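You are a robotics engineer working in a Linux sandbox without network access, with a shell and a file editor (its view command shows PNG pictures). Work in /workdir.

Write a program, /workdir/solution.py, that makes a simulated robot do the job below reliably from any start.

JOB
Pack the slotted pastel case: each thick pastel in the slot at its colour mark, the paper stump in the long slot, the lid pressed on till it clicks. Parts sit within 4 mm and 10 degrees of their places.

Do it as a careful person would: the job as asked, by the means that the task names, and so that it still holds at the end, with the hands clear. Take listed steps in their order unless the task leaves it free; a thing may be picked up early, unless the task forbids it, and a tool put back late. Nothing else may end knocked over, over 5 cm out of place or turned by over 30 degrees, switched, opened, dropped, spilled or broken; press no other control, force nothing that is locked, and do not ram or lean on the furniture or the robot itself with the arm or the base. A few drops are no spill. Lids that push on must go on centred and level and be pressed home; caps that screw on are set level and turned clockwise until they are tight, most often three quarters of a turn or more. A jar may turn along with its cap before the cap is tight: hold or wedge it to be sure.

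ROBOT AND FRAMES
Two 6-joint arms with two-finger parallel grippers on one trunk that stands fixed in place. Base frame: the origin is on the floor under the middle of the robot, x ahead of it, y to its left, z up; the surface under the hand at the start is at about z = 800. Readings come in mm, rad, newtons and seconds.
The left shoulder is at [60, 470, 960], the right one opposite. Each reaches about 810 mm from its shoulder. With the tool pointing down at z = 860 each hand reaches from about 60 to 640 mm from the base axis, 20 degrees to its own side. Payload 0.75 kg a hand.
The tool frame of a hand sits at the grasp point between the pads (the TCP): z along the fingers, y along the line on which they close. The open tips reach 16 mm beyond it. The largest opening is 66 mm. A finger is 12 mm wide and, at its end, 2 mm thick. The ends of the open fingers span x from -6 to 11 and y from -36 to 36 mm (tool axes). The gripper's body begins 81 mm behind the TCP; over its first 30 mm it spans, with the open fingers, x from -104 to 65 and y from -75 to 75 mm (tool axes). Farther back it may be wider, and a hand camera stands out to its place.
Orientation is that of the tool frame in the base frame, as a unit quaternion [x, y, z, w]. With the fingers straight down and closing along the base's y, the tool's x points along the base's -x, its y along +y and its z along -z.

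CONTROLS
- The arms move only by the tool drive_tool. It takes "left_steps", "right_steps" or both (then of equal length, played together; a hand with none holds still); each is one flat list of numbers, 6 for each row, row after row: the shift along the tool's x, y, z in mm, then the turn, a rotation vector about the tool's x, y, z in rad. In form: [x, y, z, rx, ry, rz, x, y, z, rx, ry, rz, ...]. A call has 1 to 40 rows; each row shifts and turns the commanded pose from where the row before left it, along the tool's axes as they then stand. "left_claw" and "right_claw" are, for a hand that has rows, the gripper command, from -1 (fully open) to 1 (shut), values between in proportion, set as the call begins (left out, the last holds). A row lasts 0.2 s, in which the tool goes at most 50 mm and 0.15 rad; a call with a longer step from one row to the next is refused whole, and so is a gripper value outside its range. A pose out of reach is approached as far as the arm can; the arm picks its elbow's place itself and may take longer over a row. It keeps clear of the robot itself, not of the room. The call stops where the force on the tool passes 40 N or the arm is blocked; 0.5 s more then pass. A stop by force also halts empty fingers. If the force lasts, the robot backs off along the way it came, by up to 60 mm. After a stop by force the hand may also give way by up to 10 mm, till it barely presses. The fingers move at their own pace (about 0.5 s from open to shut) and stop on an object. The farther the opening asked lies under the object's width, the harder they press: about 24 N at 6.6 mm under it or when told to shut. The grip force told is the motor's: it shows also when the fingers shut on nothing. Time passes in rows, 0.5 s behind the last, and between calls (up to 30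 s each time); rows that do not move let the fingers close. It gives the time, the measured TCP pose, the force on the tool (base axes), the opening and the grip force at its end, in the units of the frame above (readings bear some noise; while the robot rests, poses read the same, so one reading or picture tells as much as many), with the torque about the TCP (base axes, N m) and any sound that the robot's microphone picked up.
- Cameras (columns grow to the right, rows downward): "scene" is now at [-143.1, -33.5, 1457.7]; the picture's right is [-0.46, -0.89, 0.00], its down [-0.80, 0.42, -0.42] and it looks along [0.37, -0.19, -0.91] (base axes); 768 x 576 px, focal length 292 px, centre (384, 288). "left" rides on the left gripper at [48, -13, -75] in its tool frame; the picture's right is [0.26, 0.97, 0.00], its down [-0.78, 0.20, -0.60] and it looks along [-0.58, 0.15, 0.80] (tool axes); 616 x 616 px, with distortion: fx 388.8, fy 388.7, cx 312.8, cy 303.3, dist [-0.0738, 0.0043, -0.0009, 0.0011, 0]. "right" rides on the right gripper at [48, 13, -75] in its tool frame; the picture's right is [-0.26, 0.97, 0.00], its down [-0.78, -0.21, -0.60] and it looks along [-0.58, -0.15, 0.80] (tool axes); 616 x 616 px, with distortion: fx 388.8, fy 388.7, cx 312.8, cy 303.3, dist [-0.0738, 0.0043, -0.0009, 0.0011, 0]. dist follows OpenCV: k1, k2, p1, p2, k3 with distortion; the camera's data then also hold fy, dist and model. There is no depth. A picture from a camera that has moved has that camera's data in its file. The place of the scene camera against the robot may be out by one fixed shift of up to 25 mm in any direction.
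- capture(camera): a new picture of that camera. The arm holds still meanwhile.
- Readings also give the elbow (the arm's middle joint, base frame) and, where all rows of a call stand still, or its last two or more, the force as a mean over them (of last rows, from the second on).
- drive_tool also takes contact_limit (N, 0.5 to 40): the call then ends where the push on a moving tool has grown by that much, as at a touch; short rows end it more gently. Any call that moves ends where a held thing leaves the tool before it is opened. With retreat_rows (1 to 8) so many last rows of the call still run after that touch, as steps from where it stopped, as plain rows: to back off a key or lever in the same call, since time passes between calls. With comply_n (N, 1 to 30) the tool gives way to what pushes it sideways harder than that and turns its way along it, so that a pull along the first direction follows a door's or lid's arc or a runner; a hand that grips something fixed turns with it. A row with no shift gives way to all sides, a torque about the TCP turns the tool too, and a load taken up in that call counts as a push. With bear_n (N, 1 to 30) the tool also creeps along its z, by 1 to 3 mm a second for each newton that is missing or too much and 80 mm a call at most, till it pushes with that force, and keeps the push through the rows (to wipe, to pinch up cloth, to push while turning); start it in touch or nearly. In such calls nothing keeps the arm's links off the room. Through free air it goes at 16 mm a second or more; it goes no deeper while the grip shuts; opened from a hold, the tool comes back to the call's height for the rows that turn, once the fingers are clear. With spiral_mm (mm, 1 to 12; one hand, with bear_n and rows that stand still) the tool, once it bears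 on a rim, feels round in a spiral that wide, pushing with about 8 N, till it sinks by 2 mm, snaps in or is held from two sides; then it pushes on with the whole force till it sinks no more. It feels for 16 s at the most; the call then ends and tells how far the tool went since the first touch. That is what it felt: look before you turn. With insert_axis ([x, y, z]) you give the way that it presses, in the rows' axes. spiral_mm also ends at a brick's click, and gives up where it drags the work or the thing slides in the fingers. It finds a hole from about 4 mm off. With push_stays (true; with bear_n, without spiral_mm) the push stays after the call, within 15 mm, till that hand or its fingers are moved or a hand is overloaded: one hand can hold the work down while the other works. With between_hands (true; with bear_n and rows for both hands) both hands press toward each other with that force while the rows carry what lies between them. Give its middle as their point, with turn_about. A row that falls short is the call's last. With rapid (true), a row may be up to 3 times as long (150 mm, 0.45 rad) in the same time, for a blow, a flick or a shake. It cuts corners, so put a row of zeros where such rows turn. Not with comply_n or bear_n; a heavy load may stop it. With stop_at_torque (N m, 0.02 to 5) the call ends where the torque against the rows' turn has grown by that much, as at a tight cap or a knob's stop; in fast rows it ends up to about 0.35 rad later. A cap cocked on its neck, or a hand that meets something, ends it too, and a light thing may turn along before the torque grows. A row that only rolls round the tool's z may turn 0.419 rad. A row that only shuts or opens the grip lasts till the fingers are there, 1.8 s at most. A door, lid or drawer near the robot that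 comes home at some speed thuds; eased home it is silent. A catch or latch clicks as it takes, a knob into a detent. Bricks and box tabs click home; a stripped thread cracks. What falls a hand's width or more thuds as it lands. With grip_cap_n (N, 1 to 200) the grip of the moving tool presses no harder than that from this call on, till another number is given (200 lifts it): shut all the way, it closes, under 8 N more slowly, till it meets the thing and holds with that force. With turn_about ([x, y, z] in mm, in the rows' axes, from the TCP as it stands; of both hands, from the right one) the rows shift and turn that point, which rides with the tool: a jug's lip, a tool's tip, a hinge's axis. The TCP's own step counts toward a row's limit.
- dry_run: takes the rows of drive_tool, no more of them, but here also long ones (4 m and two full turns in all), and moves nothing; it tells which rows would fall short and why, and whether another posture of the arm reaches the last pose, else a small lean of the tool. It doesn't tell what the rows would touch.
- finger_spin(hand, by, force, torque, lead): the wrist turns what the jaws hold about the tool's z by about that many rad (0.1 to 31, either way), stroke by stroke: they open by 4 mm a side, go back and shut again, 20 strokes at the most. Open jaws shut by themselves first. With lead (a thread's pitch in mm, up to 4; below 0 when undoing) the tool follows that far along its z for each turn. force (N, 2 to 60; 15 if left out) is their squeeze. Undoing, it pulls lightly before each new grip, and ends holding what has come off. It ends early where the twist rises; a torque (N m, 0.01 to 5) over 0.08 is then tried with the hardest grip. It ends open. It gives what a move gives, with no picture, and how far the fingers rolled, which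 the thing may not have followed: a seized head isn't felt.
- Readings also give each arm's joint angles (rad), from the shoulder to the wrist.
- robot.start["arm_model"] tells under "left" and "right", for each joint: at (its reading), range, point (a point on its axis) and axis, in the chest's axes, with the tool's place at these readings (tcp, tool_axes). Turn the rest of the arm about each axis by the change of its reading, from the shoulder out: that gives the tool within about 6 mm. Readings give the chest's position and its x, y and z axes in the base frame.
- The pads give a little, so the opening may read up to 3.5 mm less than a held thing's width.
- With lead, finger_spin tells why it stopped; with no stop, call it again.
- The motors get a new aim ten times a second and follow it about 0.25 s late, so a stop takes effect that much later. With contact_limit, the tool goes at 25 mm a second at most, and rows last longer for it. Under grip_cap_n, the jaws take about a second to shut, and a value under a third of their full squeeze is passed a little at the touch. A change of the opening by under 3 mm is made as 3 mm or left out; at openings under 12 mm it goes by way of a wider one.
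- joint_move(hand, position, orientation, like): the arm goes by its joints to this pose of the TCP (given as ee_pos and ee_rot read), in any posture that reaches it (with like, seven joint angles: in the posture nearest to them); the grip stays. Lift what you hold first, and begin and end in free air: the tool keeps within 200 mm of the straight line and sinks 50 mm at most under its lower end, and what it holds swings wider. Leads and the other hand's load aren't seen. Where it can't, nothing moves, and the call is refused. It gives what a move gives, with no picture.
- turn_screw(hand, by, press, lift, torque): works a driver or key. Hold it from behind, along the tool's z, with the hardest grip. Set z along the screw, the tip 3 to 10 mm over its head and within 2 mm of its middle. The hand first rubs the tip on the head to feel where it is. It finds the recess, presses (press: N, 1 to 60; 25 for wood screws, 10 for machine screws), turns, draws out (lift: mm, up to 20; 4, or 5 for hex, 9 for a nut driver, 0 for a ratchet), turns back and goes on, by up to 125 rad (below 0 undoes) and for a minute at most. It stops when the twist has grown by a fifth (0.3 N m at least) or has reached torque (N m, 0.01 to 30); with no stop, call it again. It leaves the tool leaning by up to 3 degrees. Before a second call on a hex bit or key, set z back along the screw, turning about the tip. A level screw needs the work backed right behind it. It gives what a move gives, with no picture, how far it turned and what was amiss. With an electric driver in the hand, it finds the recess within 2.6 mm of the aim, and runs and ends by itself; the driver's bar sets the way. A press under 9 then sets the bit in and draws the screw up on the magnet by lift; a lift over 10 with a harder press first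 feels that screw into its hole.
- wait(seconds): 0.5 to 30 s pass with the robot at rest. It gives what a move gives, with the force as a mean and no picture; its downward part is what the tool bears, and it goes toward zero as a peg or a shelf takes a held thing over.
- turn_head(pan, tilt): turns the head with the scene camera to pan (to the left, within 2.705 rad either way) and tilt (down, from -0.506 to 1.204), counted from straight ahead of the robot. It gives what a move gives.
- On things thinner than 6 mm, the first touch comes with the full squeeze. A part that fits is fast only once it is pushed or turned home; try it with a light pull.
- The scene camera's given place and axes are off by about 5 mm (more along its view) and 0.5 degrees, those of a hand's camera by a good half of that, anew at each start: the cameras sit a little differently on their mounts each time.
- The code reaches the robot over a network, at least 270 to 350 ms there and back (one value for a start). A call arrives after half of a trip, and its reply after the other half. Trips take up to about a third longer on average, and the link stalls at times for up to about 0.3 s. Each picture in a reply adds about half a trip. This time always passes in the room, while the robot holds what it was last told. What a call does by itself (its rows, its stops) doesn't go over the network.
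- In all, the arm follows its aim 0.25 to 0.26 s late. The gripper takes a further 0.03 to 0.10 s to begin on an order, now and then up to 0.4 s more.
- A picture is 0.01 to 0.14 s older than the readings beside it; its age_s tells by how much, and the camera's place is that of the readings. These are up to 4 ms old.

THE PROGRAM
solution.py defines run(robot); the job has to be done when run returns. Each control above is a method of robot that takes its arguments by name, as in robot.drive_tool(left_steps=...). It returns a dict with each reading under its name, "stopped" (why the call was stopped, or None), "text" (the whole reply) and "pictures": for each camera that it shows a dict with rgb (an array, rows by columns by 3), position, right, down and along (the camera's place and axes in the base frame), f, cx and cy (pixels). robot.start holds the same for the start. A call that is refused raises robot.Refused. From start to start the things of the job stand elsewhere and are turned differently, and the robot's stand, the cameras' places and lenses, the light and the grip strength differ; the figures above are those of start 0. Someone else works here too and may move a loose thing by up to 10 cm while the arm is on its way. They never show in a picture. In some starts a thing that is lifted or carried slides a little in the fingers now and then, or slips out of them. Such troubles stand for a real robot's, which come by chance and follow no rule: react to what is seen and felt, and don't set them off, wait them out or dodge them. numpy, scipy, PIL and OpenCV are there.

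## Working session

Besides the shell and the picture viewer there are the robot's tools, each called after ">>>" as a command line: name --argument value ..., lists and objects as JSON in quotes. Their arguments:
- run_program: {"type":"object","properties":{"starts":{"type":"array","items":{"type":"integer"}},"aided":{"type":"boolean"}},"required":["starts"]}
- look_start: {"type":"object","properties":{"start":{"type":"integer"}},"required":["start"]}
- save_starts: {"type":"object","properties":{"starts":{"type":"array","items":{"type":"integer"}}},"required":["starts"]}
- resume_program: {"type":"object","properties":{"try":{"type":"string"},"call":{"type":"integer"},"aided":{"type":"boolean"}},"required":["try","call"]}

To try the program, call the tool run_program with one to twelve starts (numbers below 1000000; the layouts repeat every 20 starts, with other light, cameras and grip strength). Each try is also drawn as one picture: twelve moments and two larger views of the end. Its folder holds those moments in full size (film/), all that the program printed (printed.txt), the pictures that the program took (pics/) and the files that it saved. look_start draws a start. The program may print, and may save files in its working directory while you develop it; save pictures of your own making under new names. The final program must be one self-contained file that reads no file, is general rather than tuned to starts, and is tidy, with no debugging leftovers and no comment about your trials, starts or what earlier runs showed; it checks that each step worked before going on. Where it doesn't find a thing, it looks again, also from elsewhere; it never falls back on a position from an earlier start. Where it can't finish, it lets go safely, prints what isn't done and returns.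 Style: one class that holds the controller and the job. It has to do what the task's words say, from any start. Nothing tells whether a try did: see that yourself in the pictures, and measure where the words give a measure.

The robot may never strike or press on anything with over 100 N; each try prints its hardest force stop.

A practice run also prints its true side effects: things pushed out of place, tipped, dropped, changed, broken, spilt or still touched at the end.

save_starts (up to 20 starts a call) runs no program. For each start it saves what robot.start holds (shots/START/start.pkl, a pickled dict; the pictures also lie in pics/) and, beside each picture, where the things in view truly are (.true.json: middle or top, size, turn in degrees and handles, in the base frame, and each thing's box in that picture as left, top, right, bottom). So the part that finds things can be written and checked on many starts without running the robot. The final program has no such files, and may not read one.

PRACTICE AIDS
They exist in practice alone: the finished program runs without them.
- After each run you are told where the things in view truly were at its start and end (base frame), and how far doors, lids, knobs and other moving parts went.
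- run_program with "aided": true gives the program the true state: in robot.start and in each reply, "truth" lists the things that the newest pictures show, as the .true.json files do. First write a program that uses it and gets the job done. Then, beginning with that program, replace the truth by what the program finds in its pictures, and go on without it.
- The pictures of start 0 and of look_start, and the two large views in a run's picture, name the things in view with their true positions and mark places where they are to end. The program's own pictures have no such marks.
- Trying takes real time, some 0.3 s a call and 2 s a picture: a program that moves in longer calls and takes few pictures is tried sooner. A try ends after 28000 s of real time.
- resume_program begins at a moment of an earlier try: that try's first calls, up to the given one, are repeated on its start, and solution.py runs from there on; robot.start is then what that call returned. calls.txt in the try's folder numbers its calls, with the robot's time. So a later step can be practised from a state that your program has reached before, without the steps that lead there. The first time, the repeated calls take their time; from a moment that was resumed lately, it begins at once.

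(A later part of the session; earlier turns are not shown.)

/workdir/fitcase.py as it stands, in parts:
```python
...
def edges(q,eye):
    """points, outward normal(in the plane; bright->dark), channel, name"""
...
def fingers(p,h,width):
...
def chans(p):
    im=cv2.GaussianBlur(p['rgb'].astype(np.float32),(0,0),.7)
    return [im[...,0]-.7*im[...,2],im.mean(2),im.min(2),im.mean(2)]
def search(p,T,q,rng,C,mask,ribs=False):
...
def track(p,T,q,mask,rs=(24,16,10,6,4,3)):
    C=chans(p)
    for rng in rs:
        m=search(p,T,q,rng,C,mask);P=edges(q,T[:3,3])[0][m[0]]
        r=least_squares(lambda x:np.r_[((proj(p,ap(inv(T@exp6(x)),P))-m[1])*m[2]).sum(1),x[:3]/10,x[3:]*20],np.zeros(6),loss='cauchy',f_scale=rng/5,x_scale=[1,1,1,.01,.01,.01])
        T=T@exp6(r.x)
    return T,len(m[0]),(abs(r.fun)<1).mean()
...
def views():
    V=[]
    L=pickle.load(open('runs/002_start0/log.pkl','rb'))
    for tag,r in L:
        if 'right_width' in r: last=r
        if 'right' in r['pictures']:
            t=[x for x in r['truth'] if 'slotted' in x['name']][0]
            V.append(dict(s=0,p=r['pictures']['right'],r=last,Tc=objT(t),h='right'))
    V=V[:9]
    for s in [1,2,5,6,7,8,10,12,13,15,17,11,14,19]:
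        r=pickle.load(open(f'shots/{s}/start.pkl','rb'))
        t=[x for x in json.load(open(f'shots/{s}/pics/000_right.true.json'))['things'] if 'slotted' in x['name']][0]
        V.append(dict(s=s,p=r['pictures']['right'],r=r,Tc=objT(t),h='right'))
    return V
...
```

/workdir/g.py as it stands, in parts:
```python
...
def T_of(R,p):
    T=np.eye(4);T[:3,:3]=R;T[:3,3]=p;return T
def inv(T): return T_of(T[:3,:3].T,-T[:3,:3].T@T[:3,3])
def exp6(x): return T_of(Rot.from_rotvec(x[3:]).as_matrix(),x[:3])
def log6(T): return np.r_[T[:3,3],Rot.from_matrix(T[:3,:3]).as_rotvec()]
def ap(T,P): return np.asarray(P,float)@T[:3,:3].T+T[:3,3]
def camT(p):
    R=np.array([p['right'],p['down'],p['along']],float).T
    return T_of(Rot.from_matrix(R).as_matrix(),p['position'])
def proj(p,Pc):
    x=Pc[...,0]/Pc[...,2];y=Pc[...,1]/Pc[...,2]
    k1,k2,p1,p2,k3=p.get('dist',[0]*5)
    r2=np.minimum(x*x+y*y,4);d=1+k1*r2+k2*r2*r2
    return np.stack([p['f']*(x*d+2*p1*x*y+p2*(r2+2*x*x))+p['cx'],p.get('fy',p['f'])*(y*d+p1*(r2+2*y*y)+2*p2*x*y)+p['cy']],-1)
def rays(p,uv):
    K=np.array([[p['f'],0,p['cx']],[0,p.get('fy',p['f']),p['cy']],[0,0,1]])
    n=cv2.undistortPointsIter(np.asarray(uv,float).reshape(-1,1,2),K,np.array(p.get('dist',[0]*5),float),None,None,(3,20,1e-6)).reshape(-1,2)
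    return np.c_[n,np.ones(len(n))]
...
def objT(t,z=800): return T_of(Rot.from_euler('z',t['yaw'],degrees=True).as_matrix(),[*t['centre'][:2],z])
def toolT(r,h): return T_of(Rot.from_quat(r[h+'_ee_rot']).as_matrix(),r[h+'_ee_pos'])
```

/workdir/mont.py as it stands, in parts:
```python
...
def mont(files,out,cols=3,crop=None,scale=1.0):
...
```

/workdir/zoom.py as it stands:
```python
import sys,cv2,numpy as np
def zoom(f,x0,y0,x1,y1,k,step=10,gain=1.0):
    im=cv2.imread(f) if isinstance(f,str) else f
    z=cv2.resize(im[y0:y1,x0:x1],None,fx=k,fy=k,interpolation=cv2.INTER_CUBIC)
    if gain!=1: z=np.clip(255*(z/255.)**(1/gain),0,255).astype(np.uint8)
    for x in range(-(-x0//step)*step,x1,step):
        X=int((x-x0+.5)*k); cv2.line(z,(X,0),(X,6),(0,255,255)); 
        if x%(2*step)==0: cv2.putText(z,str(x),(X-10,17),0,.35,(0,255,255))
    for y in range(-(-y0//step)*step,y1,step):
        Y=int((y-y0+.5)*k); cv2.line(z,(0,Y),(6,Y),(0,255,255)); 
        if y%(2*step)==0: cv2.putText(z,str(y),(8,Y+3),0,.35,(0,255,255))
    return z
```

View /workdir/pics/a.png

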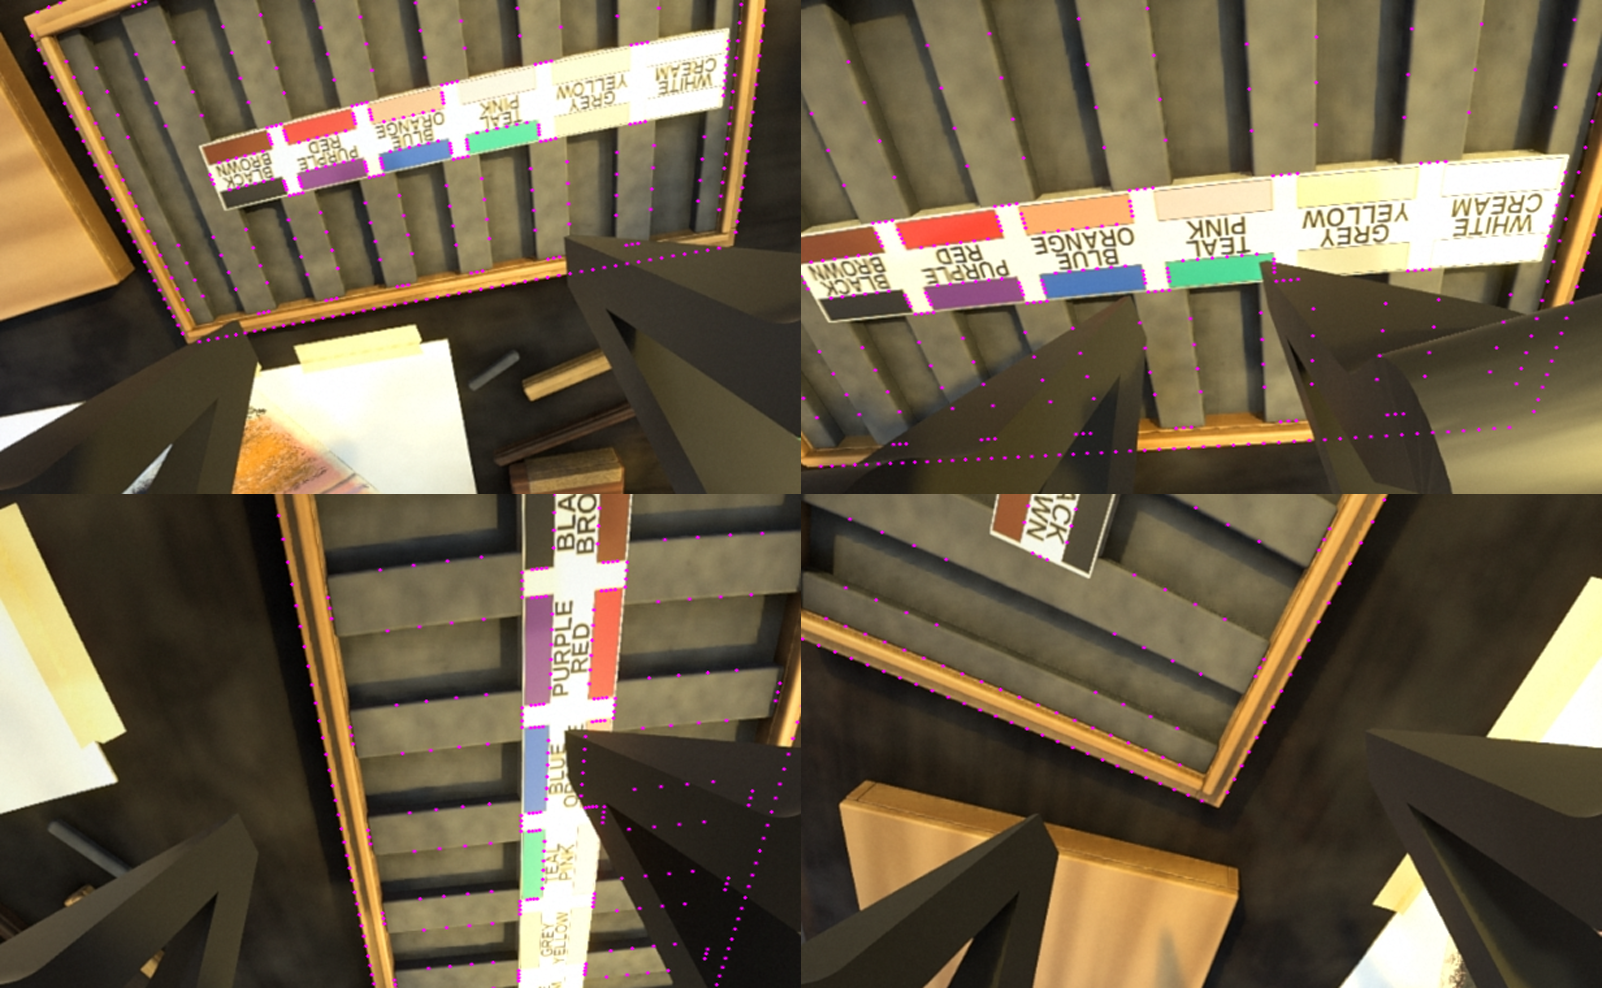

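```bash
cd /workdir; cat > base_probe.py <<'E'
import numpy as np, pickle, time
from scipy.spatial.transform import Rotation as Rot
DOWN=np.diag([-1.,1,-1])
def ori(yaw=0,pitch=0,roll=0):
    return Rot.from_euler('z',yaw,degrees=True).as_matrix()@Rot.from_euler('y',-pitch,degrees=True).as_matrix()@Rot.from_euler('x',roll,degrees=True).as_matrix()@DOWN
class B:
    def __init__(s,robot):
        s.robot=robot;s.log=[];s.r=robot.start
        s.cmd={h:(np.array(robot.start[h+'_ee_pos']),Rot.from_quat(robot.start[h+'_ee_rot']).as_matrix()) for h in('left','right')}
        s.rec('start',robot.start)
    def rec(s,tag,r):
        s.r={**s.r,**r};s.log.append((tag,dict(s.r),dict(s.cmd)));return r
    def move(s,h,p,R,claw=None,tag='',pad=2,v=25,**kw):
        p0,R0=s.cmd[h]; p=np.array(p,float)
        rv=Rot.from_matrix(R0.T@R).as_rotvec()
        n=int(max(1,np.ceil(np.linalg.norm(p-p0)/v),np.ceil(np.linalg.norm(rv)/.1)))
        rows=[];Rk=R0
        for k in range(n):
            rows+=list(Rk.T@(p-p0)/n)+list(rv/n); Rk=Rk@Rot.from_rotvec(rv/n).as_matrix()
        rows+=[0]*6*pad
        kw[h+'_steps']=[float(v) for v in rows]
        if claw is not None: kw[h+'_claw']=claw
        s.cmd[h]=(p,R);return s.rec(tag+':'+h,s.robot.drive_tool(**kw))
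    def cap(s,c): return s.rec('cap:'+c,s.robot.capture(camera=c))
    def truth(s,n): return [x for x in s.r['truth'] if n in x['name']][0]
    def save(s): pickle.dump(s.log,open('log.pkl','wb'))
E
cat base_probe.py > solution.py; cat >> solution.py <<'E'
def run(robot):
    b=B(robot);rg=np.random.default_rng(int(robot.start['left_ee_pos'][0]))
    c=np.array(b.truth('slotted')['centre'])
    for h,sg in(('right',-1),('left',1)):
        p=np.array([c[0]-20,c[1]+(0 if h=='right' else 200),900.])
        b.move(h,p,ori(),tag='go')
        for ax in range(3):
            for d in [2]*6+[-2]*10+[2]*4:
                p=p+d*np.eye(3)[ax];b.move(h,p,ori(),tag='step',pad=0)
        for k in range(3): b.rec('wait:'+h,robot.wait(seconds=1))
        for k in range(25):
            b.move(h,p+rg.normal(size=3)*[12,12,8],ori(*rg.normal(size=3)*2),tag='rand',pad=0)
        for k in range(14):
            c=np.array(b.truth('slotted')['centre'])
            if h=='right': q=c+[rg.uniform(-70,30),rg.uniform(-100,60),rg.uniform(80,180)];R=ori(rg.uniform(-30,30),rg.uniform(-15,10),rg.uniform(-5,20))
            else: q=c+[rg.uniform(-70,0),rg.uniform(60,140),rg.uniform(90,180)];R=ori(rg.uniform(-40,10),rg.uniform(0,10),rg.uniform(-30,-10))
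            b.move(h,q,R,tag='view',claw=-1 if k%2 else float(rg.uniform(-1,1)));b.cap(h)
        b.move(h,[300,sg*350,1000],ori(),tag='park')
    b.save()
E
```

```text
(no output)
```

>>> run_program --starts '[8,12]' --aided true

```text
start 8: the program ran to its end; ended at 290 s after 236 calls; force stops 0; side effects: none; picture: runs/003_start8/film.png
truly, at the start (base frame, mm): slotted pastel case middle [327.0, -83.0, 810.0], turned -88.0 degrees; thick cream pastel middle [317.0, 147.0, 814.0], turned 6.0 degrees; thick yellow pastel middle [374.0, 310.0, 814.0], turned 6.0 degrees; thick pink pastel middle [391.0, 155.0, 814.0], turned 6.0 degrees; thick orange pastel middle [301.0, 302.0, 814.0], turned 6.0 degrees; thick red pastel middle [305.0, 263.0, 814.0], turned 6.0 degrees; thick brown pastel middle [313.0, 186.0, 814.0], turned 6.0 degrees; thick white pastel middle [382.0, 233.0, 814.0], turned 6.0 degrees; thick grey pastel middle [378.0, 272.0, 814.0], turned 6.0 degrees; thick teal pastel middle [309.0, 225.0, 814.0], turned 6.0 degrees; thick blue pastel middle [321.0, 108.0, 814.0], turned 6.0 degrees; thick purple pastel middle [387.0, 194.0, 814.0], turned 6.0 degrees; thick black pastel middle [395.0, 116.0, 814.0], turned 6.0 degrees; thick paper stump middle [333.0, 347.0, 814.0], turned 6.0 degrees; pastel case lid middle [369.0, -398.0, 821.0], turned -103.0 degrees; oak moulding sample middle [530.0, -45.0, 805.0], turned 108.0 degrees
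truly, at the end (base frame, mm): slotted pastel case middle [327.0, -83.0, 810.0], turned -88.0 degrees; thick cream pastel middle [317.0, 147.0, 814.0], turned 6.0 degrees; thick yellow pastel middle [374.0, 310.0, 814.0], turned 6.0 degrees; thick pink pastel middle [391.0, 155.0, 814.0], turned 6.0 degrees; thick orange pastel middle [301.0, 302.0, 814.0], turned 6.0 degrees; thick red pastel middle [305.0, 263.0, 814.0], turned 6.0 degrees; thick brown pastel middle [313.0, 186.0, 814.0], turned 6.0 degrees; thick white pastel middle [382.0, 233.0, 814.0], turned 6.0 degrees; thick grey pastel middle [378.0, 272.0, 814.0], turned 6.0 degrees; thick teal pastel middle [309.0, 225.0, 814.0], turned 6.0 degrees; thick blue pastel middle [321.0, 108.0, 814.0], turned 6.0 degrees; thick purple pastel middle [387.0, 194.0, 814.0], turned 6.0 degrees; thick black pastel middle [395.0, 116.0, 814.0], turned 6.0 degrees; thick paper stump middle [333.0, 347.0, 814.0], turned 6.0 degrees; pastel case lid middle [369.0, -398.0, 821.0], turned -103.0 degrees; ribbed sorting board middle [346.0, 229.0, 805.0], turned -84.0 degrees

start 12: the program ran to its end; ended at 285 s after 236 calls; force stops 0; side effects: none; picture: runs/003_start12/film.png
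truly, at the start (base frame, mm): slotted pastel case middle [402.0, -106.0, 810.0], turned 84.0 degrees; thick cream pastel middle [373.0, 137.0, 814.0], turned 0.0 degrees; thick yellow pastel middle [499.0, 289.0, 811.0], turned -4.0 degrees; thick pink pastel middle [447.0, 137.0, 814.0], turned 0.0 degrees; thick orange pastel middle [373.0, 293.0, 814.0], turned 0.0 degrees; thick red pastel middle [373.0, 254.0, 814.0], turned 0.0 degrees; thick brown pastel middle [373.0, 176.0, 814.0], turned 0.0 degrees; thick white pastel middle [447.0, 215.0, 814.0], turned 0.0 degrees; thick grey pastel middle [447.0, 254.0, 814.0], turned 0.0 degrees; thick teal pastel middle [323.0, 220.0, 808.0], turned -99.0 degrees; thick blue pastel middle [373.0, 98.0, 814.0], turned 0.0 degrees; thick purple pastel middle [447.0, 176.0, 814.0], turned 0.0 degrees; thick black pastel middle [500.0, 81.0, 808.0], turned -118.0 degrees; thick paper stump middle [410.0, 334.0, 814.0], turned 0.0 degrees; pastel case lid middle [431.0, -417.0, 821.0], turned -86.0 degrees; ribbed sorting board middle [410.0, 215.0, 805.0], turned -90.0 degrees
truly, at the end (base frame, mm): slotted pastel case middle [402.0, -106.0, 810.0], turned 84.0 degrees; thick cream pastel middle [373.0, 137.0, 814.0], turned 0.0 degrees; thick yellow pastel middle [499.0, 289.0, 811.0], turned -4.0 degrees; thick pink pastel middle [447.0, 137.0, 814.0], turned 0.0 degrees; thick orange pastel middle [373.0, 293.0, 814.0], turned 0.0 degrees; thick red pastel middle [373.0, 254.0, 814.0], turned 0.0 degrees; thick brown pastel middle [373.0, 176.0, 814.0], turned 0.0 degrees; thick white pastel middle [447.0, 215.0, 814.0], turned 0.0 degrees; thick grey pastel middle [447.0, 254.0, 814.0], turned 0.0 degrees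; thick teal pastel middle [323.0, 220.0, 808.0], turned -99.0 degrees; thick blue pastel middle [373.0, 98.0, 814.0], turned 0.0 degrees; thick purple pastel middle [447.0, 176.0, 814.0], turned 0.0 degrees; thick black pastel middle [500.0, 81.0, 808.0], turned -118.0 degrees; thick paper stump middle [410.0, 334.0, 814.0], turned 0.0 degrees; pastel case lid middle [431.0, -417.0, 821.0], turned -86.0 degrees; ribbed sorting board middle [410.0, 215.0, 805.0], turned -90.0 degrees
```

```bash
cd /workdir; cat > kin.py <<'E'
from g import *
J=[0,1,3,4,5,6]
class Kin:
    def __init__(s,r,h):
        m=r['arm_model'][h];C=T_of(np.array(r['chest axes']).T,r['chest position'])
        s.at=np.array(m['at'])[J];s.pt=ap(C,np.array(m['point'])[J]);a=np.array(m['axis'])[J]@C[:3,:3].T;s.ax=a/np.linalg.norm(a,axis=1)[:,None]
        s.T0=C@T_of(Rot.from_matrix(np.array(m['tool_axes']).T).as_matrix(),m['tcp'])
    def fk(s,q,jac=False):
        T=np.eye(4);A=[];P=[]
        Rs=Rot.from_rotvec(s.ax*(q-s.at)[:,None]).as_matrix()
        for R,p,a in zip(Rs,s.pt,s.ax):
            A.append(T[:3,:3]@a);P.append(ap(T,p));T=T@T_of(R,p-R@p)
        T=T@s.T0
        if jac:
            A=np.array(A);return T,np.c_[np.cross(A,T[:3,3]-np.array(P)),A].T
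        return T
    def ik(s,T,q):
        q=np.array(q,float)
        for i in range(8):
            F,Jm=s.fk(q,True);e=np.r_[T[:3,3]-F[:3,3],Rot.from_matrix(T[:3,:3]@F[:3,:3].T).as_rotvec()]
            q+=np.linalg.solve(Jm,e)
        return q
E
python3 - <<'E'
from kin import *
np.set_printoptions(suppress=True,linewidth=200,precision=1)
L=pickle.load(open('runs/003_start8/log.pkl','rb'))
for h in ['right']:
    K=Kin(L[0][1],h);ql=None;er=[]
    for tag,r,cmd in L:
        if not tag.endswith(h) or tag.startswith('cap'): continue
        q=np.array(r[h+'_joint angles'])[J];T=toolT(r,h)
        er.append(log6(inv(K.fk(q))@T)*[1,1,1,1000,1000,1000])
        qm=K.ik(T,q);qc=K.ik(T_of(cmd[h][1],cmd[h][0]),q)
        if ql is None: ql=qm
        if len(er)<24 or 42<len(er)<80: print(tag[:4],cmd[h][0],T[:3,3]-cmd[h][0],'dq',1000*(qm-ql),'c-q',1000*(qc-qm))
        ql=qm
    print(np.mean(er,0),np.std(er,0))
E
```

```text
go:r [307. -83. 900.] [ 0.2 -1.1 -4.2] dq [0. 0. 0. 0. 0. 0.] c-q [  1.3 -12.8   5.9   0.9  -9.2   3. ]
step [309. -83. 900.] [-2.  -1.4 -4. ] dq [-0.5 -2.5  3.3  1.2 -2.5  1.1] c-q [-1.9 -6.9 -3.  -0.3 -4.5 -1.8]
step [311. -83. 900.] [-2.6 -2.1 -4.1] dq [-3.8 -0.4  1.   1.1 -2.3 -4.2] c-q [-1.7 -3.1 -9.7 -1.4 -0.  -1.2]
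step [313. -83. 900.] [-2.1 -1.9 -2.8] dq [-4.1  1.5 -7.1 -0.7  2.9 -3.8] c-q [-1.3 -1.1 -8.3 -0.7 -0.6 -1. ]
step [315. -83. 900.] [-2.1 -1.  -0.3] dq [-2.5 -1.8 -6.  -0.1  0.6 -2.5] c-q [-2.4  4.2 -8.  -0.6  1.  -2.1]
step [317. -83. 900.] [-1.9 -0.7  1.5] dq [-3.4  0.7 -7.6 -0.6  4.1 -3.1] c-q [-2.6  7.  -6.2 -0.  -0.8 -2.6]
step [319. -83. 900.] [-2.2 -1.6  1.4] dq [-4.6 -0.3  0.9  1.2 -2.2 -5. ] c-q [ -1.5  10.9 -13.   -1.2   3.8  -1.1]
step [317. -83. 900.] [ 0.7 -0.8  2.5] dq [-0.4  0.7 -5.  -0.6  1.6 -0.2] c-q [ 2.4  6.7 -2.1 -0.6 -0.1  2.7]
step [315. -83. 900.] [ 1.8 -0.9  1.9] dq [1.3 0.6 1.1 0.6 1.  1.1] c-q [ 4.8  2.5  2.6 -1.2 -3.4  5.2]
step [313. -83. 900.] [2.  0.1 1.9] dq [ 4.4 -0.5  0.8 -0.  -0.3  4.4] c-q [ 4.  -0.4  7.5 -1.2 -5.4  4.4]
step [311. -83. 900.] [ 1.9 -0.5  0.3] dq [ 3.3 -0.5  6.6 -0.6 -1.6  3.5] c-q [ 4.3 -3.4  6.6 -0.6 -6.   4.5]
step [309. -83. 900.] [ 1.7 -1.3 -1.9] dq [3.  1.3 5.7 0.1 0.2 3. ] c-q [ 4.9 -8.1  6.5 -0.7 -8.4  5.2]
step [307. -83. 900.] [ 1.6 -1.3 -3. ] dq [ 3.6 -0.5  4.8  0.7 -1.5  3.3] c-q [  5.  -11.    7.3  -1.4  -9.1   5.5]
step [305. -83. 900.] [ 0.8 -0.4 -3.7] dq [ 6.2 -1.5  5.   0.1 -3.5  6.1] c-q [  2.5 -12.9   7.9  -1.5  -7.7   3.1]
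step [303. -83. 900.] [ 0.8 -1.1 -4.7] dq [ 3.3 -2.9  8.4 -1.1 -3.8  5.7] c-q [  2.9 -13.3   5.   -0.4  -6.1   1.1]
step [301. -83. 900.] [ 0.5 -0.9 -4.2] dq [ 4.5 -3.9  4.7  0.1 -0.8  2.5] c-q [  2.2 -12.7   5.7  -0.4  -7.4   2.3]
step [299. -83. 900.] [ 0.  -0.8 -5. ] dq [ 4.8 -2.9  7.6  0.1 -4.7  4.7] c-q [  1.1 -13.2   3.5  -0.5  -4.8   1.3]
step [301. -83. 900.] [-2.  -0.9 -4.9] dq [-0.1 -0.4  0.3 -0.   0.1 -0.1] c-q [-2.5 -9.5 -2.1 -0.5 -2.8 -2.3]
step [303. -83. 900.] [-2.6 -1.8 -4.6] dq [-4.1 -1.5  1.4  1.1 -1.6 -4.5] c-q [-2.1 -4.6 -9.  -1.6  0.9 -1.5]
step [305. -83. 900.] [-3.4 -1.  -3.2] dq [-1.5 -0.4 -4.3  0.4  0.3 -1.6] c-q [ -4.3  -0.8 -10.2  -2.    2.7  -3.5]
step [307. -83. 900.] [-2.  -1.4 -1.8] dq [-6.   2.2 -8.7 -1.9  5.4 -5.3] c-q [-2.   0.4 -7.  -0.2 -0.5 -1.9]
step [307. -81. 900.] [-0.7 -2.2  1. ] dq [-0.9 -2.6 -5.8 -0.2  1.2 -0.9] c-q [  1.3   8.3 -10.    0.    1.7   1.3]
step [307. -79. 900.] [ 0.2 -2.2  3.3] dq [  0.5   1.3 -10.3   0.5   4.6   0.3] c-q [ 3.1 12.3 -8.5 -0.5  0.6  3.3]
step [307. -83. 904.] [ 0.8 -2.  -0.7] dq [-0.2  0.5 -1.2  0.6  3.4 -0.5] c-q [ 4.1  1.4 -4.8 -0.6  0.6  4.3]
step [307. -83. 906.] [ 0.3 -2.3 -2.4] dq [ 0.8  0.8 -2.4 -0.5  6.   1. ] c-q [ 3.3 -1.8 -5.7 -0.1  0.2  3.4]
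step [307. -83. 908.] [ 0.3 -2.3 -3.1] dq [ 0.  -1.5 -2.1 -0.   3.6  0. ] c-q [ 3.3 -2.5 -6.9 -0.1  2.2  3.4]
step [307. -83. 910.] [ 0.5 -1.7 -4. ] dq [ 0.3  0.7 -5.   0.   4.3  0.3] c-q [ 3.  -5.5 -5.2 -0.1  3.5  3. ]
step [307. -83. 912.] [-0.1 -1.8 -4.5] dq [ 0.7 -1.3 -3.2  0.6  7.3  0.5] c-q [ 2.3 -6.5 -5.4 -0.8  1.9  2.5]
step [307. -83. 910.] [-0.1 -1.6 -2.3] dq [ 0.2  0.3 -1.2  0.   0.9  0.2] c-q [ 2.  -4.5 -0.8 -0.8 -4.6  2.3]
step [307. -83. 908.] [ 0.1 -1.  -0.4] dq [ 0.6  0.3 -0.2 -0.6 -2.9  0.8] c-q [ 1.4 -2.5  2.7 -0.1 -7.4  1.5]
step [307. -83. 906.] [0.8 0.1 1.6] dq [ 0.1 -0.4  0.7 -0.1 -7.5  0.1] c-q [ 1.3  0.2  5.3  0.  -5.5  1.3]
step [307. -83. 904.] [1.1 0.6 3.4] dq [-0.2 -0.7  1.9  0.5 -5.6 -0.3] c-q [ 1.5  3.3  6.7 -0.5 -5.5  1.7]
step [307. -83. 902.] [1.  0.6 4.3] dq [ 0.9  0.4  3.2 -1.8 -4.7  1.5] c-q [ 0.6  5.3  6.7  1.3 -6.4  0.1]
step [307. -83. 900.] [1.3 1.1 5.8] dq [-0.2 -0.4  2.4  0.5 -6.5 -0.3] c-q [ 0.8  8.1  7.4  0.8 -5.5  0.5]
step [307. -83. 898.] [0.7 0.3 5.5] dq [ 0.2 -0.4  8.9 -0.  -8.5  0.2] c-q [ 0.6 11.   1.6  0.8 -2.6  0.3]
step [307. -83. 896.] [1.2 0.8 6.7] dq [-0.3  3.1 -2.3  0.  -0.9 -0.3] c-q [ 0.9 10.3  7.   0.8 -7.3  0.6]
step [307. -83. 894.] [0.9 0.7 6.4] dq [ 0.4  2.   4.9  0.  -6.9 -1.6] c-q [ 0.5 10.8  5.1  0.8 -6.   2.2]
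step [307. -83. 892.] [1.2 1.  6. ] dq [-0.2  4.2  1.6  0.  -5.9 -0.2] c-q [ 0.7  9.1  6.5  0.8 -5.6  2.4]
step [307. -83. 894.] [1.1 0.9 3.8] dq [ 0.1 -0.2  1.  -0.  -0.8  0.1] c-q [0.6 6.8 2.5 0.8 0.7 2.3]
step [307. -83. 896.] [1.  0.6 1.7] dq [-0.2 -0.8  1.7 -0.  -0.9  1.8] c-q [ 0.8  5.1 -2.3  0.8  7.2  0.5]
step [307. -83. 898.] [ 0.4 -0.2 -0.3] dq [-0.4  0.3 -0.6  1.3  5.8 -0.8] c-q [ 1.2  2.3 -4.8 -0.5  7.   1.4]
step [307. -83. 900.] [-0.3 -1.5 -2.2] dq [ 0.2  0.8 -1.7 -1.   9.8  0.5] c-q [ 1.  -1.  -6.2  0.5  2.8  0.8]
wait [307. -83. 900.] [-0.3 -1.6 -1.9] dq [-0.1 -0.6 -0.  -0.   0.7 -0.1] c-q [ 1.1 -0.4 -6.2  0.5  2.1  0.9]
wait [307. -83. 900.] [-0.3 -1.6 -1.5] dq [ 0.  -0.5 -0.6 -0.   1.1  0. ] c-q [ 1.1  0.1 -5.6  0.5  1.   0.9]
wait [307. -83. 900.] [-0.2 -1.5 -1.2] dq [-0.1  0.1 -1.2 -0.   1.1 -0.1] c-q [ 1.2  0.1 -4.4  0.5 -0.1  1. ]
rand [289.1 -50.2 904.4] [-0.8 -2.4  3.2] dq [ 37.3  17.5 -57.4  81.   -5.9  33.2] c-q [-1.7 11.9 -8.1  7.4 -3.  -4.4]
rand [313.9 -78.4 925.8] [-1.6 -0.8 -6.3] dq [-46.3 -27.4   0.4 -68.2  56.8  11.7] c-q [-0.9 -8.1 -8.6 -2.8  6.2 -3.3]
rand [331.  -77.2 893.1] [-1.   0.8  8.5] dq [ -15.8   18.3   35.3  -31.1 -117.9  -40.8] c-q [-2.2 18.6 -1.  -1.2 -3.8 -7. ]
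rand [325.  -76.2 916.9] [-0.6 -2.  -4.4] dq [ -0.5   2.  -43.7  21.2  88.1  15.5] c-q [  2.1  -2.6 -11.   -2.2   6.5   6.7]
rand [271.  -70.8 889.5] [1.8 1.  5.3] dq [96.4 -0.2 63.4 20.4  1.4 11.1] c-q [ 1.1  9.   4.5  3.1 -1.2  0. ]
rand [312.1 -74.4 910.7] [-3.5 -1.6 -4.2] dq [-43.3  -0.5 -40.6 -75.7  -0.2  18.5] c-q [ -4.1  -1.1 -13.   -1.4   3.3  -6.2]
rand [297.8 -80.2 903.4] [ 3.   0.  -5.1] dq [ 1.5  0.1 28.6 20.3 -5.5 21.2] c-q [  4.4 -18.8  12.4   2.9  -5.6   1. ]
rand [ 297.  -103.3  901. ] [-0.1  0.3 -4.8] dq [-48.  -45.9  83.3  67.3  -9.  -88.4] c-q [ -1.8 -14.1   4.9   2.9  -2.4  -3.4]
rand [300.1 -87.5 899.5] [-2.6 -1.7  3.7] dq [ 36.2   3.6 -32.1 -48.8 -11.   28.3] c-q [-0.8 13.3 -8.4 -5.4 -4.9  3.6]
rand [301.4 -92.3 907. ] [-0.8 -1.  -1.3] dq [-27.2   1.5 -11.   39.4  25.9  -3.2] c-q [  0.    4.3 -11.6  -0.6  10.2  -3.2]
rand [314.5 -82.8 909.8] [-1.6 -1.3 -2.8] dq [ -0.1   0.4  -4.9 -27.9 -64.9 -26.3] c-q [ 0.  -3.5 -3.8 -3.6 -3.   1.1]
rand [318.2 -69.4 895.9] [-0.7 -2.9  4. ] dq [  21.9   88.3 -120.5  -40.9   95.5    4.8] c-q [  4.6  22.1 -22.8  -6.6  12.8   9.4]
rand [300.4 -74.8 900. ] [-0.7 -1.1 -4.8] dq [-24.2 -34.2  75.6 129.5 -39.2 -82.6] c-q [ -1.  -10.4   0.3   2.6  -3.6  -2.3]
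rand [313.  -91.8 902.4] [-2.4  0.6 -4.3] dq [-18.3 -46.   63.2 -48.3 -50.6  49.7] c-q [ -2.2 -11.    2.5  -7.   -4.9   2.9]
rand [292.3 -88.7 895.6] [-1.4  0.3 -4.1] dq [ 61.3 -13.1  44.7 -51.7 -26.5 121.6] c-q [ 0.6 -9.8  1.2 -8.9 -0.6  8.6]
[-0.   0.4 -0.  -0.2 -0.1 -0.2] [0.3 0.3 0.4 1.4 1.1 1. ]
```

```bash
cd /workdir; cat > kfit.py <<'E'
from fitcase import *
from kin import *
import sys
np.set_printoptions(suppress=True,linewidth=200,precision=1)
q=pickle.load(open('V2.pkl','rb'))[1];rg=np.random.default_rng(0)
out={}
for s in (8,12):
  L=pickle.load(open(f'runs/003_start{s}/log.pkl','rb'))
  for h in ['right','left']:
    K=Kin(L[0][1],h);D=[];E0=None
    for i,(tag,r,cmd) in enumerate(L):
        if tag!='cap:'+h: continue
        p=r['pictures'][h];Tc=objT([x for x in L[0][1]['truth'] if 'slotted' in x['name']][0])
        mask=fingers(p,h,r[h+'_width']);T0=inv(Tc)@camT(p);Tt=inv(Tc)@toolT(r,h);best=None
        for k in range(20 if E0 is None else 3):
            x=rg.normal(size=6)*[2,2,2,.025,.025,.07]
            E=exp6(x) if E0 is None else E0@exp6(x/5*(k>0))
            T,n,f=track(p,Tt@E@inv(Tt)@T0,q,mask)
            if best is None or n*f>best[1]*best[2]: best=(T,n,f)
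        T=best[0];C=chans(p)
        for rng in(3,2):
            m=search(p,T,q,rng,C,mask,True);P=edges(q,T[:3,3])[0][m[0]]
            rr=least_squares(lambda x:((proj(p,ap(inv(T@exp6(x)),P))-m[1])*m[2]).sum(1),np.zeros(6),loss='cauchy',f_scale=.5,x_scale=[1,1,1,.01,.01,.01]);T=T@exp6(rr.x)
        E=inv(Tt)@T@inv(T0)@Tt;e=log6(E)
        if best[2]>.8 and best[1]>120:E0=E
        qq=np.array(r[h+'_joint angles'])[J]
        qm=K.ik(toolT(r,h),qq);qc=K.ik(T_of(cmd[h][1],cmd[h][0]),qq)
        print(s,h,best[1],round(best[2],2),e[:3],np.degrees(e[3:]))
        if best[2]>.7: D.append(dict(T=T,Tc=Tc,tool=toolT(r,h),cam=camT(p),q=qm,lag=qc-qm,H=rr.jac.T@rr.jac))
    out[s,h]=(K,D)
pickle.dump(out,open('kd.pkl','wb'))
E
time python3 kfit.py
```

```text
8 right 253 0.93 [-3.2 -3.6  4.7] [ 1.6 -0.4  6.4]
8 right 207 0.97 [-1.4 -4.4  5.2] [1.7 0.1 6.2]
8 right 232 0.99 [-3.9 -2.8  5. ] [ 1.5 -0.8  6.4]
8 right 209 0.98 [-3.3 -3.6  5.6] [ 1.6 -0.6  6.1]
8 right 186 0.94 [-1.3 -5.   4.7] [1.5 0.4 6. ]
8 right 296 0.97 [-2.6 -4.   4.7] [1.9 0.4 6.9]
8 right 178 0.96 [ 0.5 -4.2  4.7] [1.5 0.8 6. ]
8 right 221 0.95 [-1.8 -4.2  5.4] [ 1.4 -0.4  5.9]
8 right 191 0.97 [-3.  -3.1  4.4] [ 1.7 -0.3  6.4]
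8 right 181 0.97 [-2.2 -3.9  3.9] [ 1.6 -0.   6.4]
8 right 148 0.97 [-3.2 -2.1  4. ] [ 1.6 -0.6  6.5]
8 right 190 0.96 [ 0.6 -3.9  4.3] [1.5 0.8 6.3]
8 right 202 0.95 [-4.7 -0.9  5.6] [ 1.  -1.4  6.3]
8 right 269 0.96 [-3.2 -3.8  4.9] [1.9 0.3 7. ]
8 left 169 0.99 [ 1.3 -1.2  6.7] [-0.4  0.1  5.1]
8 left 268 1.0 [ 1.1 -2.   6.4] [-0.3 -0.   5.1]
8 left 235 1.0 [ 0.7 -2.9  6.6] [-0.5  0.   4.9]
8 left 311 0.99 [ 1.2 -1.6  7. ] [-0.4  0.1  5. ]
8 left 77 1.0 [-0.7 -2.8  6.5] [-0.7  0.6  5. ]
8 left 261 0.99 [ 0.9 -2.7  6.8] [-0.4 -0.1  4.9]
8 left 78 0.96 [ 0.7 -1.9  6.6] [-0.3  0.1  5.2]
8 left 195 0.94 [ 0.7 -1.5  6.5] [-0.4  0.1  5.1]
8 left 281 0.94 [ 2.  -1.9  5.9] [-0.1 -0.1  5. ]
8 left 202 0.93 [ 1.6 -2.5  6.2] [-0.2 -0.   5.1]
8 left 278 0.96 [ 0.9 -1.6  6.8] [-0.4 -0.   5. ]
8 left 246 0.92 [ 0.9 -2.3  6.3] [-0.5  0.   4.9]
8 left 181 1.0 [ 1.3 -3.   6. ] [-0.3 -0.1  5. ]
8 left 160 0.99 [ 0.8 -2.9  6.5] [-0.4 -0.1  5. ]
12 right 146 0.97 [-1.4  0.9  4. ] [ 1.7  0.4 -1.7]
12 right 140 0.93 [0.3 0.4 2.8] [ 0.7  1.2 -1.6]
12 right 193 0.98 [-1.5  0.7  4.4] [ 1.8  0.  -1.8]
12 right 217 1.0 [-0.1 -0.   2.3] [ 1.   1.3 -1.5]
12 right 192 1.0 [0.8 0.2 2.2] [ 0.5  1.5 -1.6]
12 right 226 0.92 [ 0.  -0.2  4.4] [ 1.3  1.2 -1.7]
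12 right 241 0.87 [-1.1  0.2  3.4] [ 1.6  0.8 -1.6]
12 right 253 0.99 [1.8 0.2 3.9] [ 0.7  1.5 -1.7]
12 right 146 1.0 [-1.3  0.1  3.4] [ 1.   0.5 -1.7]
12 right 211 1.0 [-0.2  0.7  2.5] [ 1.1  1.1 -1.6]
12 right 156 0.99 [-0.7  0.4  3.2] [ 1.3  0.9 -1.7]
12 right 221 0.98 [-0.2  0.3  2.4] [ 1.1  1.2 -1.5]
12 right 146 1.0 [ 0.8 -1.1  4. ] [ 1.3  1.1 -1.7]
12 right 166 1.0 [0.2 0.3 3.2] [ 0.8  1.3 -1.7]
12 left 220 0.98 [ 4.3 -0.9  8.7] [-0.4 -1.5  3.4]
12 left 279 0.98 [ 4.1 -0.7  9.3] [-0.8 -2.1  2.7]
12 left 243 1.0 [ 2.5  2.1 11.9] [-1.8 -1.2  3.1]
12 left 306 0.95 [ 3.8  0.7 10.7] [-1.  -1.9  2.8]
12 left 83 0.97 [ 3.6 -0.6  8.9] [-0.5 -1.1  3.7]
12 left 266 0.96 [ 3.7 -0.6 10. ] [-1.1 -1.7  3.2]
12 left 206 0.97 [ 4.2 -0.1  9.4] [-1.1 -1.8  3.3]
12 left 265 0.94 [6.  0.8 8.9] [-0.6 -1.7  3.6]
12 left 253 1.0 [ 3.5 -0.3  9.7] [-1.2 -1.8  3. ]
12 left 229 1.0 [ 4.2  1.6 11.2] [-1.6 -1.   3.4]
12 left 279 0.94 [ 3.3 -1.5  9.7] [-1.3 -1.7  2.9]
12 left 291 1.0 [ 3.8  1.3 11.1] [-1.6 -1.4  3.2]
12 left 261 0.97 [5.7 0.7 9.2] [-0.5 -1.7  3.7]
12 left 173 1.0 [ 2.7 -0.7  9.4] [-1.2 -1.2  3.5]
real	0m27.793s
user	0m27.431s
sys	0m0.382s
```

```bash
cd /workdir; cat > kfit2.py <<'E'
from kin import *
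np.set_printoptions(suppress=True,linewidth=200,precision=1)
out=pickle.load(open('kd.pkl','rb'))
for key,(K,D) in out.items():
  for mode in ('off','off+lag','off+grav'):
    def f(x,show=False):
        R=[]
        for d in D:
            dq=x[:6]/1000
            F,Jm=K.fk(d['q'],True)
            if mode=='off+lag': dq=dq+x[15:21]/1000*np.tanh(d['lag']/.003)
            if mode=='off+grav':
                dq=dq+x[15:21]/1000*(-Jm[2]/400)
            tool=K.fk(d['q']+dq);M=inv(d['tool'])@d['cam']
            cam=tool@T_of(np.eye(3),x[6:9])@M@exp6(np.r_[0,0,0,x[9:12]/1000])
            Tc=d['Tc']@exp6([x[12],x[13],0,0,0,x[14]/1000])
            e=log6(inv(tool)@Tc@d['T']@inv(cam)@tool)
            R.append(e*[1,1,1,200,200,200])
        if show: return np.array(R)
        return np.r_[np.ravel(R)/.3,x[:5]/30,x[5]/70,x[6:9]/2,x[9:12]/4,x[12:14]/.4,x[14]/5,x[15:]/20]
    r=least_squares(f,np.zeros(21))
    print(key,mode,'off',r.x[:6],'mount',r.x[6:9],r.x[9:12],'obj',r.x[12:15],r.x[15:] if mode!='off' else '','rms',np.round(f(r.x,True).std(0)*10))
E
time python3 kfit2.py
```

```text
(8, 'right') off off [ -0.3  10.6  -0.4 -23.   13.1 118.6] mount [-0.2  0.5  0.2] [1.1 1.1 1.3] obj [ 1.  -0.7 -0.2]  rms [3. 3. 5. 3. 3. 1.]
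(8, 'right') off+lag off [ -0.3  11.2  -0.7 -23.4  13.2 118.5] mount [-0.2  0.4  0.2] [1.2 1.  1.3] obj [ 0.9 -0.7 -0.2] [-0.3 -0.   0.5 -0.7 -0.2 -0.3] rms [3. 3. 4. 3. 4. 1.]
(8, 'right') off+grav off [ -0.2  15.5 -14.3 -23.7  12.2 118.1] mount [-0.3  0.6  0. ] [1.8 0.4 0.7] obj [ 0.7 -0.5  0.5] [  0.   -3.7  18.2 -15.3 -14.9  -0.1] rms [3. 3. 4. 2. 4. 2.]
(8, 'left') off off [  6.1   7.8  -2.5  -8.9  -5.  -80.2] mount [-0.4 -1.5  2.9] [3.9 0.7 1.3] obj [ 0.4  0.2 -2.7]  rms [4. 3. 2. 3. 4. 1.]
(8, 'left') off+lag off [  6.    7.8  -3.1  -8.   -4.6 -81.2] mount [-0.4 -1.4  3. ] [3.9 1.  1.4] obj [ 0.4  0.2 -3.3] [-0.4 -0.4 -0.5 -0.8 -0.6 -0.3] rms [4. 3. 2. 3. 4. 2.]
(8, 'left') off+grav off [  5.8  18.2 -18.1  -8.2  -3.1 -80.4] mount [-0.5 -1.7  2.9] [3.5 0.  0.9] obj [ 0.5  0.2 -2.8] [-0.  -8.  17.9 11.  -6.2 -0. ] rms [4. 2. 2. 3. 4. 1.]
(12, 'right') off off [ -5.2   9.   -3.3  -3.7  20.4 -27.8] mount [0.2 4.3 0.6] [-1.8 -1.6 -2.2] obj [-0.9  0.8 -4.6]  rms [3. 4. 4. 5. 4. 1.]
(12, 'right') off+lag off [ -4.8   9.2  -4.9  -4.9  21.6 -26.8] mount [0.1 4.2 0.9] [-0.8 -1.1 -1.9] obj [-0.8  0.7 -4.6] [ 0.2 -0.5 -0.  -0.  -0.9 -0.4] rms [2. 4. 4. 4. 3. 2.]
(12, 'right') off+grav off [ -5.   11.2  -6.3  -4.9  22.1 -27.7] mount [0.2 4.2 1. ] [-0.7 -0.8 -1.7] obj [-0.9  0.8 -3.9] [ 0.  -2.2  2.2  4.4 12.7 -0. ] rms [2. 4. 4. 4. 3. 2.]
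(12, 'left') off off [ 16.8   7.1  -3.2 -30.9 -16.9 -36.8] mount [3.  2.9 5.6] [-5.5  2.2  0.8] obj [-0.6 -0.5 -6.6]  rms [5. 3. 2. 3. 6. 2.]
(12, 'left') off+lag off [ 16.9   7.3  -3.7 -30.8 -16.6 -38.7] mount [3.1 3.  5.6] [-5.6  2.5  1. ] obj [-0.6 -0.5 -6.6] [-0.1 -0.   0.4  0.3  0.5 -1.9] rms [5. 3. 2. 3. 6. 2.]
(12, 'left') off+grav off [ 16.6   6.9  -4.2 -28.9 -14.3 -35.8] mount [2.8 2.5 6.5] [-7.4  0.1 -0.7] obj [-0.6 -0.5 -5.8] [ 0.  -1.   1.7 25.3 12.3  0. ] rms [5. 3. 2. 2. 5. 1.]
real	0m10.646s
user	0m10.761s
sys	0m0.047s
```

```bash
cd /workdir; python3 -c "
from zoom import *;from mont import mont
P='runs/002_start0/pics/'
mont([zoom(P+'025_right.png',130,230,230,330,4,gain=1.6),zoom(P+'025_right.png',410,160,510,260,4,gain=1.6),zoom(P+'027_right.png',180,210,280,310,4,gain=1.6),zoom(P+'027_right.png',340,180,440,280,4,gain=1.6)],'pics/a.png',4)"
```

```text
(no output)
```

View /workdir/pics/a.png

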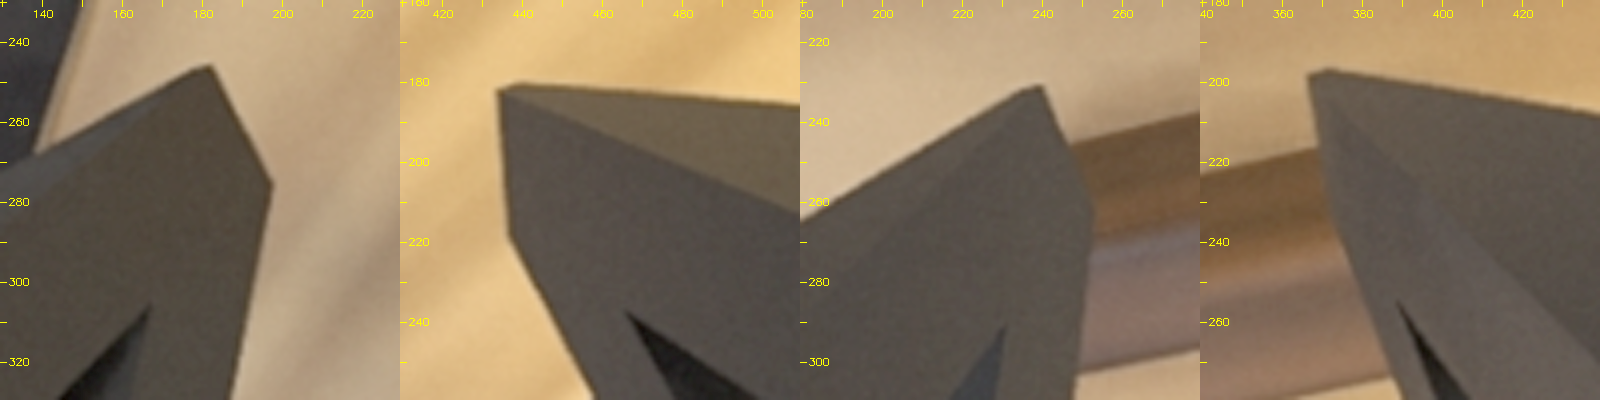

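```bash
cd /workdir; python3 - <<'E'
from g import *
np.set_printoptions(suppress=True,linewidth=200,precision=2)
L=pickle.load(open('runs/002_start0/log.pkl','rb'));r=L[0][1]
for h in('left','right'):
    Ms=[log6(inv(toolT(d,h))@camT(d['pictures'][h])) for d in [pickle.load(open(f'shots/{s}/start.pkl','rb')) for s in range(20)]]
    print(h,np.mean(Ms,0).round(4).tolist(),np.std(Ms,0))
p=r['pictures']['right'];M=inv(toolT(r,'right'))@camT(p)
pts={'Ln':((182.5,245.5),(240,230.5)),'Lf':((198,276),(253.5,262)),'Rn':((434,182),(366.5,198)),'Rf':((437,219),(372.5,233))}
for k,(a,b) in pts.items():
    s=-1 if k[0]=='L' else 1
    rr=least_squares(lambda x:np.r_[proj(p,ap(inv(M),x))-a,proj(p,ap(inv(M),x-[0,s*16.5,0]))-b],[0,s*33,16]);print(k,rr.x,rr.fun)
def ony(uv,y):
    d=rays(p,[uv])[0]@M[:3,:3].T;return M[:3,3]+d*(y-M[1,3])/d[1]
for uv in [(182.5,245.5),(198,276),(187,330),(150,560),(100,310)]: print(ony(uv,-34))
for uv in [(434,182),(437,219),(458,260),(600,500),(510,213),(600,245)]: print(ony(uv,32))
# outer silhouette: two openings
for (a1,a2),(b1,b2),s in [(((178,246),(130,272)),((235,232),(180,264)),-1),(((439,180),(510,186)),((371,196.5),(440,208)),1)]:
    n1=np.cross(*(rays(p,[a1,a2])@M[:3,:3].T));n2=np.cross(*(rays(p,[b1,b2])@M[:3,:3].T))
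    for z in(16,0,-16): print(s,z,np.linalg.solve([n1[:2],n2[:2]],[n1@M[:3,3]-n1[2]*z,n2@(M[:3,3]+[0,s*16.5,0])-n2[2]*z]))
E
```

```text
left [48.1109, -12.6836, -75.415, -0.5436, -0.4181, 1.2642] [0.84 0.68 0.16 0.   0.   0.  ]
right [48.1517, 12.8096, -73.6813, -0.4476, -0.5829, 1.7599] [0.31 0.26 0.22 0.   0.   0.  ]
Ln [ 10.14 -33.3   17.45] [-0.03 -0.12  0.03  0.11]
Lf [  0.73 -32.85  16.53] [-0.09 -0.39  0.09  0.37]
Rn [10.37 32.87 17.6 ] [-0.02 -0.08  0.02  0.08]
Rf [ 0.86 32.65 16.96] [-0.08 -0.35  0.08  0.36]
[  9.53 -34.    18.81]
[ -0.56 -34.    18.73]
[ -4.69 -34.    -0.19]
[-16.93 -34.   -48.89]
[ 18.38 -34.   -20.89]
[12.04 32.   13.53]
[ 2.39 32.   13.86]
[ 0.73 32.   -3.13]
[  2.84  32.   -55.61]
[ 23.25  32.   -28.68]
[ 28.58  32.   -46.69]
-1 16 [ 11.17 -32.56]
-1 0 [ 14.07 -40.83]
-1 -16 [ 16.96 -49.09]
1 16 [11.11 34.03]
1 0 [13.77 42.19]
1 -16 [16.42 50.36]
```

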